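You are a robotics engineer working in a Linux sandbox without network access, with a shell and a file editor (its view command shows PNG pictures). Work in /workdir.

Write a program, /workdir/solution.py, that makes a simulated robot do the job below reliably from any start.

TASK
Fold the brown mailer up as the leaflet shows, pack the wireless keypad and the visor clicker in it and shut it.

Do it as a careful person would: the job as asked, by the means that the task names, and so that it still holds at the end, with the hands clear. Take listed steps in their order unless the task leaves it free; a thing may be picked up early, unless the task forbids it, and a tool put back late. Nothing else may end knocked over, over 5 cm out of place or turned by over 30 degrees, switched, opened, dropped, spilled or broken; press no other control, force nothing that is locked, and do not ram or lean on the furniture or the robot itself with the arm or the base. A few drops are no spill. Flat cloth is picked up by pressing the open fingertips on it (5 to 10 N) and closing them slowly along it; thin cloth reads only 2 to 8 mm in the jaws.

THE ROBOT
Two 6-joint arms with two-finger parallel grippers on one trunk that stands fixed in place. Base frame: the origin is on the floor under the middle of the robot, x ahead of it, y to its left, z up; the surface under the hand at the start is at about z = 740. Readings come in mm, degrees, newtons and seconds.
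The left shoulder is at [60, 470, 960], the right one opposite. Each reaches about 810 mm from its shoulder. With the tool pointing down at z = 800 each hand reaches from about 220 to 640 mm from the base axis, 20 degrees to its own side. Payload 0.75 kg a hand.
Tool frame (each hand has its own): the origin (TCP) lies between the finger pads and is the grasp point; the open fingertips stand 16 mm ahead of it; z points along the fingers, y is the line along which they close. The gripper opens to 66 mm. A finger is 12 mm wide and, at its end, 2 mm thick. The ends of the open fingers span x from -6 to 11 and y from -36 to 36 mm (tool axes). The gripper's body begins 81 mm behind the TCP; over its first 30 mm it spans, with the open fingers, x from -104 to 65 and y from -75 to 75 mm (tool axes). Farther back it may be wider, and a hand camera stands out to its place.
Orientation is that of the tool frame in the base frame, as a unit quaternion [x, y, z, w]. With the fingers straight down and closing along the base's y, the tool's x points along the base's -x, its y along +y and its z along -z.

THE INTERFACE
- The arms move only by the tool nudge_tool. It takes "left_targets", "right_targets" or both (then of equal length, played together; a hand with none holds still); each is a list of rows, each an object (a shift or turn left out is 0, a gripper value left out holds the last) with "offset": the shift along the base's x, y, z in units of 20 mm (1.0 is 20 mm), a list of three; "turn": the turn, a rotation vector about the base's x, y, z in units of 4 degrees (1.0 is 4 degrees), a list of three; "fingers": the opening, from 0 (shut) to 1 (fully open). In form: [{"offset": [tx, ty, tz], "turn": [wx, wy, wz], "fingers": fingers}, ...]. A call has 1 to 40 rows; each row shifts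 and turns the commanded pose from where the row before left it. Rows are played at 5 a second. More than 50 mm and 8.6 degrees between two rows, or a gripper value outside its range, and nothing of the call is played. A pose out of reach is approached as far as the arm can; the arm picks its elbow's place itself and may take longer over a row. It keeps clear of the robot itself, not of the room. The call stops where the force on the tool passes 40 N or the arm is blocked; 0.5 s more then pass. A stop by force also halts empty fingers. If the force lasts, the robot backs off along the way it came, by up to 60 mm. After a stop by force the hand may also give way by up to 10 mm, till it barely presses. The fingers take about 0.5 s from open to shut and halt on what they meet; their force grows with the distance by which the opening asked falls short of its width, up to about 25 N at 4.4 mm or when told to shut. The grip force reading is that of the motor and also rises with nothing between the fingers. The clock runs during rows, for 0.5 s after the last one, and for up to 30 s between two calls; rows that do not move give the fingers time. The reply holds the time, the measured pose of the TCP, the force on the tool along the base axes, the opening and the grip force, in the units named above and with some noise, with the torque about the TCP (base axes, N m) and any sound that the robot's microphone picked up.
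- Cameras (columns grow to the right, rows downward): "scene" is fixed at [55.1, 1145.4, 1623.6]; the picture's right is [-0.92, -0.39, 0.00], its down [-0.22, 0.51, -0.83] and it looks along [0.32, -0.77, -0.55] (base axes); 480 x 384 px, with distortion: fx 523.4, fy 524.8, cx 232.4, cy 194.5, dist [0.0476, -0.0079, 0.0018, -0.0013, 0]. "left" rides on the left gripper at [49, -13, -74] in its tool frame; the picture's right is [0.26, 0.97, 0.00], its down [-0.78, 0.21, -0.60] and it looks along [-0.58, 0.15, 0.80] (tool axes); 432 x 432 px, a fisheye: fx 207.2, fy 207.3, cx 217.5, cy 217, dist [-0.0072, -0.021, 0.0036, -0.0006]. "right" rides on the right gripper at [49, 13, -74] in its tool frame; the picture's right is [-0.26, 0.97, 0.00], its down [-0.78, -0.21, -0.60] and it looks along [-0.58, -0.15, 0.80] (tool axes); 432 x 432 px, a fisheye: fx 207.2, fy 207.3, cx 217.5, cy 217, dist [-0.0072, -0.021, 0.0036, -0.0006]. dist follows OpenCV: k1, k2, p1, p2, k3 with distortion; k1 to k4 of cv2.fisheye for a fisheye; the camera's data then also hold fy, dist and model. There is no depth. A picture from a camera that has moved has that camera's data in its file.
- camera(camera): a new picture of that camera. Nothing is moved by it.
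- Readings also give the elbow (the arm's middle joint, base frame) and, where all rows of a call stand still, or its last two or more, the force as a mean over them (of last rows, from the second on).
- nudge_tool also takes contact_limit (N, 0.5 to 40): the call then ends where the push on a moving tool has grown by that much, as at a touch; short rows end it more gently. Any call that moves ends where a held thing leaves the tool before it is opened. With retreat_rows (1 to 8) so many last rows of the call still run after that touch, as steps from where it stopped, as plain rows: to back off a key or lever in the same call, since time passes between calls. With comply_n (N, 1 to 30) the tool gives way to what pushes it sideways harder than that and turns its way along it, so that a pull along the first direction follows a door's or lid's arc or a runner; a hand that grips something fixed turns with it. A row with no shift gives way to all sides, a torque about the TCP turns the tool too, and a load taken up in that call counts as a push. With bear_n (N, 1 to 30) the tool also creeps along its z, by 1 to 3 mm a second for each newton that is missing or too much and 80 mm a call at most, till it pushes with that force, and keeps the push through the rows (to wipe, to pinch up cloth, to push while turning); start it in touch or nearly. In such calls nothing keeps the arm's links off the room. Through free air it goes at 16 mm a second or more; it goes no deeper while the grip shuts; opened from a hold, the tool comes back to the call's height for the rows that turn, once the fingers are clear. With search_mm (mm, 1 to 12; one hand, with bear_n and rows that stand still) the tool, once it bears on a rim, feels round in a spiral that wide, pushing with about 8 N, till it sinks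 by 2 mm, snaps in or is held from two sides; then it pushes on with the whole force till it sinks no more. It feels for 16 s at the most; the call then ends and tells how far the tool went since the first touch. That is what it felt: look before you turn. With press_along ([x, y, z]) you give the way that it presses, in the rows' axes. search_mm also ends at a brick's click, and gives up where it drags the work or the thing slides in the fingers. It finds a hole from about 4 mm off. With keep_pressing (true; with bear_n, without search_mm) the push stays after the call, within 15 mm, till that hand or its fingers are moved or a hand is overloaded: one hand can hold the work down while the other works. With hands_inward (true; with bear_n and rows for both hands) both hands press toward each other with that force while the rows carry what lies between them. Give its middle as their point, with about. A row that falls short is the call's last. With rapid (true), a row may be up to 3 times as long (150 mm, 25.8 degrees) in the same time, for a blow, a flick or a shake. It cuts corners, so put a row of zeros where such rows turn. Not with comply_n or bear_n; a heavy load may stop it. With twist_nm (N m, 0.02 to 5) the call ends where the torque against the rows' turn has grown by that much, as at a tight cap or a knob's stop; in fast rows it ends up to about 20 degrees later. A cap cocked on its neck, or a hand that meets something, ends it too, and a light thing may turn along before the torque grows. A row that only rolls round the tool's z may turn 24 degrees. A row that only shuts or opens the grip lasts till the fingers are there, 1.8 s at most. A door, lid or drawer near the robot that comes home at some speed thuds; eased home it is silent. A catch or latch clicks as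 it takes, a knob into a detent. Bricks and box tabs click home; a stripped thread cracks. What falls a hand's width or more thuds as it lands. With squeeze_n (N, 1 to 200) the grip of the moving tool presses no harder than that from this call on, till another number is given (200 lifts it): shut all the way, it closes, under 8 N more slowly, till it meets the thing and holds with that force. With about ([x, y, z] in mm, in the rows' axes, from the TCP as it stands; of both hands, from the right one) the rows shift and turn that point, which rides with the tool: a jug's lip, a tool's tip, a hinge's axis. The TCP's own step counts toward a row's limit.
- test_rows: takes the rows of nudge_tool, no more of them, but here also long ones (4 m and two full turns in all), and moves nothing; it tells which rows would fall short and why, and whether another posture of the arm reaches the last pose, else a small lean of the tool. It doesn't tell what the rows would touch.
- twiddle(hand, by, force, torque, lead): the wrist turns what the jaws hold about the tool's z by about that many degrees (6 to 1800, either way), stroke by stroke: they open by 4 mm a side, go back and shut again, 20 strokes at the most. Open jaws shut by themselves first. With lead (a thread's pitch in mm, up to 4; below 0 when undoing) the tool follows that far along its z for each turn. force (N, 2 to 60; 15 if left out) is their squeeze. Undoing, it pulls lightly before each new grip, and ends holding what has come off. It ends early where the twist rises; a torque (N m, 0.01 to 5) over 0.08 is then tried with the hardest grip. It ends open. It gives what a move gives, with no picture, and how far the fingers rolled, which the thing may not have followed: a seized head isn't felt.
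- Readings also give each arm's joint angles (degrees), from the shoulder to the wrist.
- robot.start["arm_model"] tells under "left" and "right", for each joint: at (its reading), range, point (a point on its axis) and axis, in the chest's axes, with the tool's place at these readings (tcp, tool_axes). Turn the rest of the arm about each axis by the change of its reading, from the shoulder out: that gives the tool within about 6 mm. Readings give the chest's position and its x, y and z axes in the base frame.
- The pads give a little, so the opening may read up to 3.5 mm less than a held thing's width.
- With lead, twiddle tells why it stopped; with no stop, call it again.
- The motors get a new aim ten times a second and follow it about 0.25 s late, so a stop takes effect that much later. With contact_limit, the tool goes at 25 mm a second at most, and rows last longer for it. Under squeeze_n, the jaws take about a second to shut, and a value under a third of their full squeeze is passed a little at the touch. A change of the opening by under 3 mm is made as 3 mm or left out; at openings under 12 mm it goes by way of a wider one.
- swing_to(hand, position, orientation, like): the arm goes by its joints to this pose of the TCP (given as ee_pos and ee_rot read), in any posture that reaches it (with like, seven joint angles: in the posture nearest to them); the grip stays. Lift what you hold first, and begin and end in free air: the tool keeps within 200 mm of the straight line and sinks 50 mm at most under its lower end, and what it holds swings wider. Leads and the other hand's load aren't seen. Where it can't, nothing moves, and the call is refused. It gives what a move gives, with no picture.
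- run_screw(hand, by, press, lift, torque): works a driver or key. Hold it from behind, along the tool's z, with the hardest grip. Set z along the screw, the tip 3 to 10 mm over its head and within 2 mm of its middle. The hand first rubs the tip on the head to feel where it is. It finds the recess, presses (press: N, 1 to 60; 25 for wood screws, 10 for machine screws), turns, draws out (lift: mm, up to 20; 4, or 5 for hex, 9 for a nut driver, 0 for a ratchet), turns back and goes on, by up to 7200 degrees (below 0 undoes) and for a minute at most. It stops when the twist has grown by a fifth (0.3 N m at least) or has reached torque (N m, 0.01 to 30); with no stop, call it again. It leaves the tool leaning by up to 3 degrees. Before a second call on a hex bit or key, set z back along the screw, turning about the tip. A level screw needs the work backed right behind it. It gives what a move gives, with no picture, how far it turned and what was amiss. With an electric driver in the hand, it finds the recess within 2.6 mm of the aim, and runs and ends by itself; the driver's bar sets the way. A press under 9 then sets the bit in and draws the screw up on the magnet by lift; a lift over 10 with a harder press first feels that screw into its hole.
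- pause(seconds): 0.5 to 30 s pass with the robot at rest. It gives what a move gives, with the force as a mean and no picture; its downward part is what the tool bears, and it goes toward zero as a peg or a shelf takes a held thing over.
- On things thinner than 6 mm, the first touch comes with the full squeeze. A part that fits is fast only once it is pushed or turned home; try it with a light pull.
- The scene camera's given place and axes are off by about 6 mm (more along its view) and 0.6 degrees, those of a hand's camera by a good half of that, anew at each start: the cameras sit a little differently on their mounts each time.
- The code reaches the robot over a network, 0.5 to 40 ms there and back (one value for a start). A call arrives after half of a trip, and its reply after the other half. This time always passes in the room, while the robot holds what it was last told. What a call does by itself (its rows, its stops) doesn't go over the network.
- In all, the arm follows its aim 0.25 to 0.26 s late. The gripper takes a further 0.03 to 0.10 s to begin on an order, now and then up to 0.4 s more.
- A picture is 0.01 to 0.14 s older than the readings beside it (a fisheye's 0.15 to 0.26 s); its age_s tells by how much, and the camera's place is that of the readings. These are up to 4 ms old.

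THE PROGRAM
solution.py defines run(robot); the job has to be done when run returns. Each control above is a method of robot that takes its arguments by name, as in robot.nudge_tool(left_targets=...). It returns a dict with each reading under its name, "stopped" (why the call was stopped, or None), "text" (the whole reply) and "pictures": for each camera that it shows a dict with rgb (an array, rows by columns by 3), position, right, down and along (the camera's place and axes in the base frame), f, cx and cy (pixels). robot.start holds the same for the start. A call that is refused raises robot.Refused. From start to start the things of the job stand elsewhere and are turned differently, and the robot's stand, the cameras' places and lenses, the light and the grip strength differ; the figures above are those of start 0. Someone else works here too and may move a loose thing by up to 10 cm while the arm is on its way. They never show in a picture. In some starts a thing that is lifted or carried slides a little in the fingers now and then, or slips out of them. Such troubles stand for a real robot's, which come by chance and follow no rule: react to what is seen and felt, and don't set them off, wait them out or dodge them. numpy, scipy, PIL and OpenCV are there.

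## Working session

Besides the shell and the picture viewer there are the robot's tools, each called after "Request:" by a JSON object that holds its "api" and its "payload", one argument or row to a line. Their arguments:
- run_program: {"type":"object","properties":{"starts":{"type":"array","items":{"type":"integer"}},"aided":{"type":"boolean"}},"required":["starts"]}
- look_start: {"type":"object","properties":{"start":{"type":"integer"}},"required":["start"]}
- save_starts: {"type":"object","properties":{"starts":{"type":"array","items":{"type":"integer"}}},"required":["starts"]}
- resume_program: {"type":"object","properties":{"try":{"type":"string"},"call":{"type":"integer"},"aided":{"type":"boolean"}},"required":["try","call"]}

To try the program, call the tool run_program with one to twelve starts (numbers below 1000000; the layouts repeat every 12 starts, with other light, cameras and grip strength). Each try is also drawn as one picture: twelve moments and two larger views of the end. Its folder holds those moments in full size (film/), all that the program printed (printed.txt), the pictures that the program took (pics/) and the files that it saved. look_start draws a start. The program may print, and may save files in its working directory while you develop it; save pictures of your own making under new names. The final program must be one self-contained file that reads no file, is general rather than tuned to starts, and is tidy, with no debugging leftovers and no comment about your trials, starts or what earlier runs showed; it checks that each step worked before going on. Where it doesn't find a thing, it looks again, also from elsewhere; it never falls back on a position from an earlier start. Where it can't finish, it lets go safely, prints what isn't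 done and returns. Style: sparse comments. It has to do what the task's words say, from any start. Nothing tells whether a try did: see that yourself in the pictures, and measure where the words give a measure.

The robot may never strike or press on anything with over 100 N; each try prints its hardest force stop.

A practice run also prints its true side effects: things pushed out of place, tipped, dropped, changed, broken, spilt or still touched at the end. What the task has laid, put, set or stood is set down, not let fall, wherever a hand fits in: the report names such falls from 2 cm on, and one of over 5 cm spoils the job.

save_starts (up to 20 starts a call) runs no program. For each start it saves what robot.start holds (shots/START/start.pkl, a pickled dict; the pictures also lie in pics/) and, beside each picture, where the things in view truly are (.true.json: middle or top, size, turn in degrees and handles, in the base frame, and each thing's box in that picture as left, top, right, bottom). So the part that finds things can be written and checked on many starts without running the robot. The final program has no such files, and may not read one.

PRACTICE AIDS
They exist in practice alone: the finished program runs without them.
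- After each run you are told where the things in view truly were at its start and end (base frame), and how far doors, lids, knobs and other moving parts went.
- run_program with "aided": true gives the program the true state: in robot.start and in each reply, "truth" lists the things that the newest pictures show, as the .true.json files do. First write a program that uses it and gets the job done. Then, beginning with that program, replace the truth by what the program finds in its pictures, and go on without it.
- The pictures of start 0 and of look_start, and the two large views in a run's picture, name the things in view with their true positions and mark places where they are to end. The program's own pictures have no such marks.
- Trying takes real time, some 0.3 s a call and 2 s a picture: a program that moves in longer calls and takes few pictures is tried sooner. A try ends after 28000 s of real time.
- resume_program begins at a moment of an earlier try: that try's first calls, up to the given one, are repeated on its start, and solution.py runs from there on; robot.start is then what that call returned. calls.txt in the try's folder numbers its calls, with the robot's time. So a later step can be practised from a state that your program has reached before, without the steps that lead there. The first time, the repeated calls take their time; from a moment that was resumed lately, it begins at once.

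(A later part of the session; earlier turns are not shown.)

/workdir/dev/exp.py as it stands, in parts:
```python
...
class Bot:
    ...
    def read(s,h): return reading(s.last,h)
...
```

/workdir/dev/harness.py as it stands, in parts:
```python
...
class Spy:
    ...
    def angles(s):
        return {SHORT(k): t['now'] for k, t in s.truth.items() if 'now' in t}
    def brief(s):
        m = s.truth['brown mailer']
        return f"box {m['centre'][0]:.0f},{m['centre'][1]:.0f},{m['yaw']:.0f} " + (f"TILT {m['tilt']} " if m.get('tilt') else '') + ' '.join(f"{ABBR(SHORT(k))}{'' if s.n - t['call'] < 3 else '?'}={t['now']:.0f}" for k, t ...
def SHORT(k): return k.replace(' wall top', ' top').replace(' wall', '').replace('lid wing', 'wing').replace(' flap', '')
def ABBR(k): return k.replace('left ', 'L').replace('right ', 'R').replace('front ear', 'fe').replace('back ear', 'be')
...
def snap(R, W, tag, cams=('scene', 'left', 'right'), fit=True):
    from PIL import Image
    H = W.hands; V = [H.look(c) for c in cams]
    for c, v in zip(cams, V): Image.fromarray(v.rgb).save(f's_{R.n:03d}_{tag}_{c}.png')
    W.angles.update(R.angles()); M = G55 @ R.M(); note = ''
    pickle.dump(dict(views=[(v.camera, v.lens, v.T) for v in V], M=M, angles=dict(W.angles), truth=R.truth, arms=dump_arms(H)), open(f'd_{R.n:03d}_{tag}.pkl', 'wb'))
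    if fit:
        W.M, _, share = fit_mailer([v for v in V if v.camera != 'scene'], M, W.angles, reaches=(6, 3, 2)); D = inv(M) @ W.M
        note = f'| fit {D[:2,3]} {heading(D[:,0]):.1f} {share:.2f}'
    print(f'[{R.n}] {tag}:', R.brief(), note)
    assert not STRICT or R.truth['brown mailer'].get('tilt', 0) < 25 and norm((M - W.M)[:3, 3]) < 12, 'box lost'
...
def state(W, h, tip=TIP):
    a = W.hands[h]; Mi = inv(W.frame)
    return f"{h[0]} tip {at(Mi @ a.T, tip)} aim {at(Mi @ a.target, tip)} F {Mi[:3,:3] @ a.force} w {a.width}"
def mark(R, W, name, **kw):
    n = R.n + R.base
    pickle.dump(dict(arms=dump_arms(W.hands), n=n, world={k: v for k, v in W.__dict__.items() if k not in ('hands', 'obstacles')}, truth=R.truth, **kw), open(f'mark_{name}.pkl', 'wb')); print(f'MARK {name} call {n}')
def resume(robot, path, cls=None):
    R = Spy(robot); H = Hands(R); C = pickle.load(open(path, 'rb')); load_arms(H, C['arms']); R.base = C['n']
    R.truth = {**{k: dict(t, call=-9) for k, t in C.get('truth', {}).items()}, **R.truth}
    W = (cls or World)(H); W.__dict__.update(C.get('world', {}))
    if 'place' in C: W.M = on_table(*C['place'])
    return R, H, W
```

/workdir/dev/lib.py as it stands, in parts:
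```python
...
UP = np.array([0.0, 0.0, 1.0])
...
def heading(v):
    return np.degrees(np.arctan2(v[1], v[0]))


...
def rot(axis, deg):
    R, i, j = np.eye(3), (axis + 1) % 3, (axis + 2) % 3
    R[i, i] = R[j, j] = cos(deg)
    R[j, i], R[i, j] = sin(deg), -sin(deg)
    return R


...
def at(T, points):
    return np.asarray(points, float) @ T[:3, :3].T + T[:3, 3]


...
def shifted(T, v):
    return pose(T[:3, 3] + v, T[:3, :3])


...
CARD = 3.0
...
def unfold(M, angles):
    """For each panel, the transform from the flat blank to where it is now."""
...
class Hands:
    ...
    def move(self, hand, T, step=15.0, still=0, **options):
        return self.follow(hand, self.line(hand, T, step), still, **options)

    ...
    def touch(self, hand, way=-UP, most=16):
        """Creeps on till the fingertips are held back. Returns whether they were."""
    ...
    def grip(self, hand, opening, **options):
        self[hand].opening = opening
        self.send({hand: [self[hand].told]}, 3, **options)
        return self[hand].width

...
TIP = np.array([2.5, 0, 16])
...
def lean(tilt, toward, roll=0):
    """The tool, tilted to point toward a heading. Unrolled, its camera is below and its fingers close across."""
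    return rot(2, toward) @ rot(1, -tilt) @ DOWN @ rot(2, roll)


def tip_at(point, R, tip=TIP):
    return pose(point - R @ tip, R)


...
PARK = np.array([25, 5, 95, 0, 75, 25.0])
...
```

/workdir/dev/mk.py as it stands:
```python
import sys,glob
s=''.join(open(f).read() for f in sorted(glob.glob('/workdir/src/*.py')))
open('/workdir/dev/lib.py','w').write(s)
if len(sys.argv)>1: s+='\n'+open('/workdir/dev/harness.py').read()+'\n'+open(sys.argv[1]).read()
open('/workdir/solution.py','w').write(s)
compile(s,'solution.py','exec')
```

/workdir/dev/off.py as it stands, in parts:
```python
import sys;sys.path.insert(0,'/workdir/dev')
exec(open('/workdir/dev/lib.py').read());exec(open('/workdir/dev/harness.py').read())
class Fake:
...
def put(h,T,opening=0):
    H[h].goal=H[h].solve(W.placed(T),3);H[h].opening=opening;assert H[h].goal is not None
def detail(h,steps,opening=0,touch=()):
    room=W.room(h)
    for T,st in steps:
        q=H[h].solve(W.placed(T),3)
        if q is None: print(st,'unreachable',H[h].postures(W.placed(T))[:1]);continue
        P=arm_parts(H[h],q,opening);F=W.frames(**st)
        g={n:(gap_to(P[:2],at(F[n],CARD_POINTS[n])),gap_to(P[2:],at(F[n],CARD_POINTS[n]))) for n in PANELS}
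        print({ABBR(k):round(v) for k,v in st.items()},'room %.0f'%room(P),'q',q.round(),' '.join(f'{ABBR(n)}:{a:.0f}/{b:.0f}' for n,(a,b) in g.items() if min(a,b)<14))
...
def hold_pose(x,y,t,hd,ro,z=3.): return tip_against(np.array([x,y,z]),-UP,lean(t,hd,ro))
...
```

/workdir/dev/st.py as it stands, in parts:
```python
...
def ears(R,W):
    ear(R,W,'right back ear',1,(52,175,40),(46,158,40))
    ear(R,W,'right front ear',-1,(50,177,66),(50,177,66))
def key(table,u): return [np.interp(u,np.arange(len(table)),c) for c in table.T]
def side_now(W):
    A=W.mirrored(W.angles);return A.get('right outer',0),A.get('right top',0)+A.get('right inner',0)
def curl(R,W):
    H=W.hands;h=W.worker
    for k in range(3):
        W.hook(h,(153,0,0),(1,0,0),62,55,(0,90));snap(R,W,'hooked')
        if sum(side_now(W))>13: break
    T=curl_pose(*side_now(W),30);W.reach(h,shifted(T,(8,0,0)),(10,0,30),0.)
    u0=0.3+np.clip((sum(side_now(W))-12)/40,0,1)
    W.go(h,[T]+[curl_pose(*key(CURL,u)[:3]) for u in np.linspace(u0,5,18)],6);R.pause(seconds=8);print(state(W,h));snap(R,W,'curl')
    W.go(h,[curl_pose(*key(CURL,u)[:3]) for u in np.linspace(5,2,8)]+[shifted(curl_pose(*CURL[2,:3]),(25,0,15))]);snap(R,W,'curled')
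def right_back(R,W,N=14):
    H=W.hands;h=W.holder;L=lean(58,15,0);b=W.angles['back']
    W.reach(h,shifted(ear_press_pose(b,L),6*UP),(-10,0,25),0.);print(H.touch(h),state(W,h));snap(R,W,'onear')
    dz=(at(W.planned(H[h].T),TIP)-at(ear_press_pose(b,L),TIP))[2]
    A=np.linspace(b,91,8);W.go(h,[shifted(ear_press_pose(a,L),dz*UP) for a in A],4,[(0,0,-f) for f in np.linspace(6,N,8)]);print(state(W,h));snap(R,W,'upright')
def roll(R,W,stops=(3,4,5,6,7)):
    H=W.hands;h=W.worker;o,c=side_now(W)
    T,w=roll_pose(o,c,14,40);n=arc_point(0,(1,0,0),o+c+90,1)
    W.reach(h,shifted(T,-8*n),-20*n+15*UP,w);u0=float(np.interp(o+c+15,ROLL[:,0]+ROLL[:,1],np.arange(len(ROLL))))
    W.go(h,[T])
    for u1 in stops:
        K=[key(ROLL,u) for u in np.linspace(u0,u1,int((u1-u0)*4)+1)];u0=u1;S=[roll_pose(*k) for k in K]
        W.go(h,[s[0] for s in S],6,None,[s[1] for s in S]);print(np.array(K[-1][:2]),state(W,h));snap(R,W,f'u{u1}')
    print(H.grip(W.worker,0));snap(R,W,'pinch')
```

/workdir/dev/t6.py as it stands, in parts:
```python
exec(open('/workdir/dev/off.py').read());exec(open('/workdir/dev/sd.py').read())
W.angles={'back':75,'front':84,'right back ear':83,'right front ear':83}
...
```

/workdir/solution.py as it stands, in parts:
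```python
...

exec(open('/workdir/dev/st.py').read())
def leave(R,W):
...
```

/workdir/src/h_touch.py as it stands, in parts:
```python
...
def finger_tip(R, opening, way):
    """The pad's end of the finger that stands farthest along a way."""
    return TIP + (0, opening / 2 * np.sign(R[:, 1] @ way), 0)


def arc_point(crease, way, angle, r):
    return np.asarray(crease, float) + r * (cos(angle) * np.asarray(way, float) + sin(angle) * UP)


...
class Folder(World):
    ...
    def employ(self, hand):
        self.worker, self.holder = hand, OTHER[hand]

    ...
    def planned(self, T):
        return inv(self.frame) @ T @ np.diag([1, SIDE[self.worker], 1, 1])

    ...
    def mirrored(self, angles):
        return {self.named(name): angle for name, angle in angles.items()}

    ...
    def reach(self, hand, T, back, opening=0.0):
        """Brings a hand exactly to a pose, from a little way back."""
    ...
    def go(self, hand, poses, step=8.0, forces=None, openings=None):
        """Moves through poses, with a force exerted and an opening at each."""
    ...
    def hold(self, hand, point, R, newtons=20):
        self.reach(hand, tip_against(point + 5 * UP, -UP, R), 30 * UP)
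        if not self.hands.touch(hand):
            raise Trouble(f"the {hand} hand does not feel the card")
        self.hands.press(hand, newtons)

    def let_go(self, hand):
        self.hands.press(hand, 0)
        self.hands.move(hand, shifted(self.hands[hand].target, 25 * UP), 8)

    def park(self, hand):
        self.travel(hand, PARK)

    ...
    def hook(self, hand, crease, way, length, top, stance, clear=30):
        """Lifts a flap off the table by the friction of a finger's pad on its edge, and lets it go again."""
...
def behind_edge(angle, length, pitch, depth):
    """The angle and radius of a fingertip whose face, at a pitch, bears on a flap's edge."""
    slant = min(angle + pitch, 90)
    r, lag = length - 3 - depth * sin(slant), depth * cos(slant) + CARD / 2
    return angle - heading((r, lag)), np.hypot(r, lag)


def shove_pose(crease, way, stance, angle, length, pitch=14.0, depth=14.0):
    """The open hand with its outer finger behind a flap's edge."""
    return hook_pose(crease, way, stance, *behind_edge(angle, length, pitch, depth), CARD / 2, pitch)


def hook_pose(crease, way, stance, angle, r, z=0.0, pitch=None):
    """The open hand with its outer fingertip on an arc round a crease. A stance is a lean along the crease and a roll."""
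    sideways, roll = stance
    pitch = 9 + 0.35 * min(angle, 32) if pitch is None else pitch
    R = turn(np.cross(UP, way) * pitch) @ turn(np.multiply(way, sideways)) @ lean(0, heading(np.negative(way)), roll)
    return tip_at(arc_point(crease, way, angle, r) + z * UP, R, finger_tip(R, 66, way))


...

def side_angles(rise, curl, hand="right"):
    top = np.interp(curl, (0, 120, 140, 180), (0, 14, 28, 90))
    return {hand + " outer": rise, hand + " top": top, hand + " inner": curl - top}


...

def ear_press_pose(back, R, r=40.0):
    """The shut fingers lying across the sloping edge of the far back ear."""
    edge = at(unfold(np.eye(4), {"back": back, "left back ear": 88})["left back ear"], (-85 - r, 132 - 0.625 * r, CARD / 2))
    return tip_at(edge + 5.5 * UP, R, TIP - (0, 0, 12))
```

```bash
cd /workdir
python3 - <<'E'
s=open('src/h_touch.py').read()
s=s.replace('''def shove_pose(crease, way, stance, angle, length, pitch=14.0, depth=14.0):''','''def shove_pose(crease, way, stance, angle, length, pitch=14.0, depth=14.0, opening=66.0):''')
s=s.replace("CARD / 2, pitch)\n","CARD / 2, pitch, opening)\n")
s=s.replace("z=0.0, pitch=None):","z=0.0, pitch=None, opening=66.0):").replace("finger_tip(R, 66, way))","finger_tip(R, opening, way))")
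a=s.index("def side_angles");b=s.index("def ear_press_pose")
s=s[:a]+'''def side_angles(rise, top, inner, hand="right"):
    return {hand + " outer": rise, hand + " top": top, hand + " inner": inner}


# The side wall's three creases, the tool's tilt, and the room left behind the outer wall.
RAISE = np.array([(0, 2, 10, 30), (15, 6, 25, 30), (45, 6, 25, 33), (70, 6, 25, 36), (90, 6, 25, 40)], float)
CURL = np.array([(50, 2, 18, 48), (90, 4, 22, 45), (91, 14, 32, 42), (90, 45, 35, 38), (75, 70, 35, 34), (55, 100, 35, 32)], float)
ROLL = np.array([(45, 50, 20, 14, 40), (65, 60, 30, 14, 22), (82, 65, 35, 14, 6), (90, 70, 40, 14, 1), (90, 80, 50, 12, 0),
                 (90, 85, 65, 8, 0), (90, 88, 79, 4, 0), (90, 90, 90, 0, 0)], float)


def curl_pose(rise, top, inner, tilt, r=None, slant=0.0, roll=90.0, y=0.0):
    """The shut hand with its leading finger on the inner wall: on its face at a radius, or else behind its edge."""
    F, R = unfold(np.eye(4), side_angles(rise, top, inner))["right inner"], rot(1, tilt) @ rot(0, slant) @ lean(0, 180, roll)
    out = R[:, 1] * np.sign(R[0, 1])
    if r:
        lead = at(F, (156.3 + r, y, 0))
    else:
        lead = arc_point(at(F, (156.3, y, CARD / 2)), (1, 0, 0), *behind_edge(rise + top + inner, 58.7, tilt - 21, 13))
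    lead += out * 2 * (out @ F[:3, 2] < 0)
    lead[2] = max(lead[2], 5)
    return tip_at(lead, R)


def roll_pose(rise, top, inner, tilt, slack, slant=12.0, y=-8.0):
    """The pose and opening with one finger on the inner wall and the other behind the outer one."""
    T, F = curl_pose(rise, top, inner, tilt, 40, slant, -90, y), unfold(np.eye(4), side_angles(rise, 0, 0))["right outer"]
    out = T[:3, 1] * np.sign(T[0, 1])
    opening = np.clip((F[:3, 3] - at(T, TIP)) @ F[:3, 2] / min(out @ F[:3, 2], -0.01) + slack, 0, 64)
    return shifted(T, out * opening / 2), opening


'''+s[b:]
open('src/h_touch.py','w').write(s)
s=open('dev/st.py').read()
a=s.index("def side_now")
s=s[:a]+'''def side_now(W):
    A=W.mirrored(W.angles);return [A.get('right '+n,0) for n in ('outer','top','inner')]
def deep_front(R,W,top=160):
    H=W.hands;h=W.worker;c,w,st=(60,-56.5,0),(0,-1,0),(-11,-90);a0=W.angles['front']
    op=lambda a:float(np.interp(a,(100,130),(66,30)))
    P=lambda a:shove_pose(c,w,st,a,61,min(16,a/2.5),14,op(a))
    W.reach(h,shifted(P(a0),(0,-8,0)),30*UP,66.);A=np.linspace(a0,top,14)
    W.go(h,[P(a) for a in A],8,[arc_point(0,w,a+90,6) for a in A],[op(a) for a in A]);R.pause(seconds=8);snap(R,W,'over')
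    A=np.arange(top,69,-10);W.go(h,[P(a) for a in A]+[hook_pose(c,w,st,75,85,pitch=15)],8,None,[op(a) for a in A]+[66]);snap(R,W,'front')
def normal(k): return arc_point(0,(1,0,0),sum(k[:3])+90,1)
def curl(R,W,r1=15):
    H=W.hands;h=W.worker
    for k in range(3):
        W.hook(h,(153,0,0),(1,0,0),62,50,(0,90));snap(R,W,'hooked')
        if sum(side_now(W))>12: break
    T=curl_pose(*side_now(W),30);W.reach(h,shifted(T,(8,0,0)),(10,0,30),0.)
    u0=0.3+np.clip((sum(side_now(W))-12)/34,0,1)
    W.go(h,[T]+[curl_pose(*key(RAISE,u)) for u in np.linspace(u0,4,16)],6);R.pause(seconds=4);print(state(W,h));snap(R,W,'raise')
    W.go(h,[curl_pose(*key(RAISE,u)) for u in np.linspace(4,1.7,8)]+[shifted(curl_pose(*key(RAISE,1.7)),(25,0,0))]);snap(R,W,'raised')
    k=side_now(W);T=curl_pose(*k,48,r1);W.reach(h,shifted(T,-6*normal(k)),(45,0,10),0.);u0=max(0.1,(k[0]-50)/40)
    for u1 in (1,2,3,4,5):
        K=[key(CURL,u) for u in np.linspace(u0,u1,5)];u0=u1
        W.go(h,[curl_pose(*k,r1) for k in K],4,[normal(k)*(4 if u1<2 else 9) for k in K]);print(state(W,h));snap(R,W,f'c{u1}')
    R.pause(seconds=8);snap(R,W,'curl')
    T=W.planned(H[h].target);W.go(h,[shifted(T,(12,0,12)),shifted(T,(60,0,25))],5);snap(R,W,'curled')
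def right_back(R,W,N=14):
    H=W.hands;h=W.holder;L=lean(58,15,0);b=W.angles['back']
    W.reach(h,shifted(ear_press_pose(b,L),6*UP),(-10,0,25),0.);H.touch(h)
    dz=(at(W.planned(H[h].T),TIP)-at(ear_press_pose(b,L),TIP))[2]
    A=np.linspace(b,88,8);W.go(h,[shifted(ear_press_pose(a,L),dz*UP) for a in A],4,[(0,0,-f) for f in np.linspace(6,N,8)]);snap(R,W,'upright')
def roll(R,W,stops=(3,4,5,6,7)):
    H=W.hands;h=W.worker;k=side_now(W)
    T,w=roll_pose(*k,14,40);n=normal(k)
    W.reach(h,shifted(T,-8*n),-20*n+15*UP,w);u0=float(np.interp(sum(k)+15,ROLL[:,:3].sum(1),np.arange(len(ROLL))))
    W.go(h,[T])
    for u1 in stops:
        K=[key(ROLL,u) for u in np.linspace(u0,u1,int((u1-u0)*4)+1)];u0=u1;S=[roll_pose(*k) for k in K]
        W.go(h,[s[0] for s in S],6,None,[s[1] for s in S]);print(state(W,h));snap(R,W,f'u{u1}')
    print(H.grip(W.worker,0));snap(R,W,'pinch')
def leave(R,W):
    H=W.hands;H.grip(W.worker,44);snap(R,W,'open');H.move(W.worker,shifted(H[W.worker].target,60*UP));snap(R,W,'left')
'''
open('dev/st.py','w').write(s)
s=open('dev/harness.py').read()
s=s.replace("""        return f"box {m['centre'][0]:.0f},{m['centre'][1]:.0f},{m['yaw']:.0f} " + (f"TILT {m['tilt']} " if m.get('tilt') else '') + ' '.join(f"{ABBR(SHORT(k))}{'' if s.n - t['call'] < 3 else '?'}={t['now']:.0f}" for k, t in sorted(s.truth.items()) if abs(t.get('now', 0)) > 1.5)""",
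"""        now = {'box': f"{m['centre'][0]:.0f},{m['centre'][1]:.0f},{m['yaw']:.0f}", **{ABBR(SHORT(k)): round(t['now']) for k, t in sorted(s.truth.items()) if 'now' in t}}
        old = s.__dict__.get('shown', {}); s.shown = now
        return (f"TILT {m['tilt']} " if m.get('tilt') else '') + ' '.join(f'{k}={v}' for k, v in now.items() if v != old.get(k, 0))""")
s=s.replace("note = f'| fit {D[:2,3]} {heading(D[:,0]):.1f} {share:.2f}'","note = f'| fit {D[:2,3]} {heading(D[:,0]):.1f} {share:.2f}' if norm(D[:2,3]) > 4.5 else ''")
open('dev/harness.py','w').write(s)
E
cat > dev/e7.py <<'E'
exec(open('/workdir/dev/st.py').read())
def run(robot):
    R,H,W=resume(robot,'/workdir/runs/038_start55/mark_front.pkl',Folder);R.base-=1
    W.hold('left',np.array([-15,33,3.]),lean(30,37,140),22);snap(R,W,'held');deep_front(R,W);W.park('right');W.let_go('left');W.park('left')
    for h in ('left','right'):
        W.employ(h)
        W.hold(W.holder,np.array([-18,-15,3.]),lean(24,0,177),20)
        ears(R,W)
        if h=='left': W.park(h);W.let_go(W.holder);W.park(W.holder)
    mark(R,W,'ears');curl(R,W);W.park(W.worker)
    W.let_go(W.holder);W.park(W.holder);snap(R,W,'free');mark(R,W,'curled')
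    right_back(R,W,10);roll(R,W,(3,5,7));R.pause(seconds=15);snap(R,W,'pinch2');leave(R,W)
    W.let_go(W.holder);W.park(W.worker);W.park(W.holder);snap(R,W,'end');mark(R,W,'side')
E
python3 dev/mk.py dev/e7.py; cat > dev/t8.py <<'E'
exec(open('/workdir/dev/off.py').read())
W.angles={'back':90,'front':90,'left back ear':90,'left front ear':90}
E={'right back ear':90,'right front ear':90}
put('left',hold_pose(-18,-15,24,0,177))
for tab,r in ((RAISE,None),(CURL,15)):
  for k in tab:
    T=curl_pose(*k,r);print(k,at(T,TIP),end=' ');detail('right',[(T,{**E,**side_angles(*k[:3])})],0)
H['left'].goal=PARK
for k in ROLL:
    T,w=roll_pose(*k);print(k,at(T,TIP),round(w),end=' ');detail('right',[(T,{**E,**side_angles(*k[:3])})],w)
E
timeout 560 python3 dev/t8.py | sed "s/{'Rbe': 90, 'Rfe': 90, [^}]*}//"
```

```text
[ 0.  2. 10. 30.] [210.8   0.    5. ]  room 30 q [ 21.  29. 122.  60.  32. -32.] Rinner:-2/30
[15.  6. 25. 30.] [193.2   0.   44.9]  room 30 q [ 24.  23. 120.  52.  35. -19.] Rinner:-1/30
[45.  6. 25. 33.] [149.8   0.   89.8]  room 30 q [ 29.  19. 116.  50.  39.  -9.] Rinner:1/30
[70.  6. 25. 36.] [105.9   0.  106.5]  room 30 q [ 33.  20. 111.  52.  39.  -5.] Rinner:1/30
[90.  6. 25. 40.] [ 68.6   0.  105.3]  room 30 q [ 37.  24. 108.  59.  37.  -8.] Rinner:1/30
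[50.  2. 18. 48.] [139.8   0.   65.7]  room 30 q [ 24.  27. 120.  81.  43. -43.] Rtop:14/30 Rinner:2/30
[90.  4. 22. 45.] [84.2  0.  82. ]  room 30 q [ 33.  26. 113.  74.  38. -28.] Rtop:11/30 Rinner:3/30
[91. 14. 32. 42.] [77.2  0.  79. ]  room 30 q [ 35.  27. 111.  68.  36. -21.] Rtop:11/30 Rinner:2/30
[90. 45. 35. 38.] [69.   0.  71.3]  room 30 q [ 37.  28. 108.  60.  34. -11.] Rtop:9/30 Rinner:2/30
[75. 70. 35. 34.] [83.5  0.  65.7]  room 30 q [ 37.  27. 108.  53.  34.  -5.] Rbe:14/30 Rtop:8/30 Rinner:2/30
[ 55. 100.  35.  32.] [102.    0.   53.1]  room 30 q [ 35.  28. 110.  52.  33.  -6.] Router:12/30 Rtop:6/30 Rinner:1/30
[45. 50. 20. 14. 40.] [148.3  -8.   80.1] 64  room 30 q [  43.   16.  117.    4.   28. -138.] Rinner:2/30
[65. 60. 30. 14. 22.] [107.6  -8.   72.4] 64  room 30 q [  47.   21.  111.    1.   30. -132.] Rinner:3/30
[82. 65. 35. 14.  6.] [77.1 -8.  59.1] 54  room 30 q [  50.   26.  105.   -1.   30. -127.] Router:7/30 Rtop:8/30 Rinner:2/30
[90. 70. 40. 14.  1.] [67.4 -8.  46.5] 49  room 30 q [  51.   29.  103.   -2.   29. -126.] Rfe:6/30 Rbe:8/30 Router:3/30 Rtop:8/30 Rinner:2/30
[90. 80. 50. 12.  0.] [70.  -8.  34.7] 41  room 30 q [  52.   31.  103.   -4.   30. -124.] Rfe:5/30 Rbe:8/30 Router:2/30 Rtop:8/30 Rinner:3/30
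[90. 85. 65.  8.  0.] [75.1 -8.  26.9] 30  room 30 q [  52.   32.  101.   -9.   33. -120.] Rfe:5/30 Rbe:8/30 Router:2/30 Rtop:7/30 Rinner:3/30
[90. 88. 79.  4.  0.] [80.5 -8.  23.2] 19  room 30 q [  53.   34.   99.  -12.   38. -118.] Rfe:5/30 Rbe:8/30 Router:2/30 Rtop:4/30 Rinner:2/30
[90. 90. 90.  0.  0.] [85.  -8.  22.3] 10  room 30 q [  54.   35.   97.  -14.   42. -116.] Rfe:5/30 Rbe:7/30 Router:2/30 Rtop:1/30 Rinner:1/30
```

```bash
cd /workdir && ls && ls runs | tail -5 && cat dev/e7.py && cat dev/st.py
```

```text
dev
pics
runs
shots
solution.py
src
start0
tools_truth.py
v
042_start55
043_start55
044_start55
045_start55
046_start55
exec(open('/workdir/dev/st.py').read())
def run(robot):
    R,H,W=resume(robot,'/workdir/runs/038_start55/mark_front.pkl',Folder);R.base-=1
    W.hold('left',np.array([-15,33,3.]),lean(30,37,140),22);snap(R,W,'held');deep_front(R,W);W.park('right');W.let_go('left');W.park('left')
    for h in ('left','right'):
        W.employ(h)
        W.hold(W.holder,np.array([-18,-15,3.]),lean(24,0,177),20)
        ears(R,W)
        if h=='left': W.park(h);W.let_go(W.holder);W.park(W.holder)
    mark(R,W,'ears');curl(R,W);W.park(W.worker)
    W.let_go(W.holder);W.park(W.holder);snap(R,W,'free');mark(R,W,'curled')
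    right_back(R,W,10);roll(R,W,(3,5,7));R.pause(seconds=15);snap(R,W,'pinch2');leave(R,W)
    W.let_go(W.holder);W.park(W.worker);W.park(W.holder);snap(R,W,'end');mark(R,W,'side')
def ear(R,W,name,sg,l0,l1,top=142,hold=8):
    H=W.hands;h=W.worker;base=W.mirrored(W.angles)
    def P(a):
        t=np.clip(a/145,0,1);return behind({**base,name:a},name,(85+38,sg*(56.5+20)),lean(*(np.array(l0)*(1-t)+np.array(l1)*t)))
    def F(a): return unfold(np.eye(4),{**base,name:a})[name][:3,2]*max(a,0)/45
    a0=base.get(name,0);n=unfold(np.eye(4),base)[name][:3,2]
    W.reach(h,shifted(P(a0),-8*n),np.array([25,0,25.])-6*n)
    A=np.linspace(a0,top,16);W.go(h,[P(a) for a in A],8,[F(a) for a in A])
    R.pause(seconds=hold)
    W.go(h,[P(a) for a in np.linspace(top,65,8)]+[shifted(P(65),(25,0,25))]);snap(R,W,'ear')
def ears(R,W):
    ear(R,W,'right back ear',1,(52,175,40),(46,158,40))
    ear(R,W,'right front ear',-1,(50,177,66),(50,177,66))
def key(table,u): return [np.interp(u,np.arange(len(table)),c) for c in table.T]
def side_now(W):
    A=W.mirrored(W.angles);return [A.get('right '+n,0) for n in ('outer','top','inner')]
def deep_front(R,W,top=160):
    H=W.hands;h=W.worker;c,w,st=(60,-56.5,0),(0,-1,0),(-11,-90);a0=W.angles['front']
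    op=lambda a:float(np.interp(a,(100,130),(66,30)))
    P=lambda a:shove_pose(c,w,st,a,61,min(16,a/2.5),14,op(a))
    W.reach(h,shifted(P(a0),(0,-8,0)),30*UP,66.);A=np.linspace(a0,top,14)
    W.go(h,[P(a) for a in A],8,[arc_point(0,w,a+90,6) for a in A],[op(a) for a in A]);R.pause(seconds=8);snap(R,W,'over')
    A=np.arange(top,69,-10);W.go(h,[P(a) for a in A]+[hook_pose(c,w,st,75,85,pitch=15)],8,None,[op(a) for a in A]+[66]);snap(R,W,'front')
def normal(k): return arc_point(0,(1,0,0),sum(k[:3])+90,1)
def curl(R,W,r1=15):
    H=W.hands;h=W.worker
    for k in range(3):
        W.hook(h,(153,0,0),(1,0,0),62,50,(0,90));snap(R,W,'hooked')
        if sum(side_now(W))>12: break
    T=curl_pose(*side_now(W),30);W.reach(h,shifted(T,(8,0,0)),(10,0,30),0.)
    u0=0.3+np.clip((sum(side_now(W))-12)/34,0,1)
    W.go(h,[T]+[curl_pose(*key(RAISE,u)) for u in np.linspace(u0,4,16)],6);R.pause(seconds=4);print(state(W,h));snap(R,W,'raise')
    W.go(h,[curl_pose(*key(RAISE,u)) for u in np.linspace(4,1.7,8)]+[shifted(curl_pose(*key(RAISE,1.7)),(25,0,0))]);snap(R,W,'raised')
    k=side_now(W);T=curl_pose(*k,48,r1);W.reach(h,shifted(T,-6*normal(k)),(45,0,10),0.);u0=max(0.1,(k[0]-50)/40)
    for u1 in (1,2,3,4,5):
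        K=[key(CURL,u) for u in np.linspace(u0,u1,5)];u0=u1
        W.go(h,[curl_pose(*k,r1) for k in K],4,[normal(k)*(4 if u1<2 else 9) for k in K]);print(state(W,h));snap(R,W,f'c{u1}')
    R.pause(seconds=8);snap(R,W,'curl')
    T=W.planned(H[h].target);W.go(h,[shifted(T,(12,0,12)),shifted(T,(60,0,25))],5);snap(R,W,'curled')
def right_back(R,W,N=14):
    H=W.hands;h=W.holder;L=lean(58,15,0);b=W.angles['back']
    W.reach(h,shifted(ear_press_pose(b,L),6*UP),(-10,0,25),0.);H.touch(h)
    dz=(at(W.planned(H[h].T),TIP)-at(ear_press_pose(b,L),TIP))[2]
    A=np.linspace(b,88,8);W.go(h,[shifted(ear_press_pose(a,L),dz*UP) for a in A],4,[(0,0,-f) for f in np.linspace(6,N,8)]);snap(R,W,'upright')
def roll(R,W,stops=(3,4,5,6,7)):
    H=W.hands;h=W.worker;k=side_now(W)
    T,w=roll_pose(*k,14,40);n=normal(k)
    W.reach(h,shifted(T,-8*n),-20*n+15*UP,w);u0=float(np.interp(sum(k)+15,ROLL[:,:3].sum(1),np.arange(len(ROLL))))
    W.go(h,[T])
    for u1 in stops:
        K=[key(ROLL,u) for u in np.linspace(u0,u1,int((u1-u0)*4)+1)];u0=u1;S=[roll_pose(*k) for k in K]
        W.go(h,[s[0] for s in S],6,None,[s[1] for s in S]);print(state(W,h));snap(R,W,f'u{u1}')
    print(H.grip(W.worker,0));snap(R,W,'pinch')
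def leave(R,W):
    H=W.hands;H.grip(W.worker,44);snap(R,W,'open');H.move(W.worker,shifted(H[W.worker].target,60*UP));snap(R,W,'left')
```

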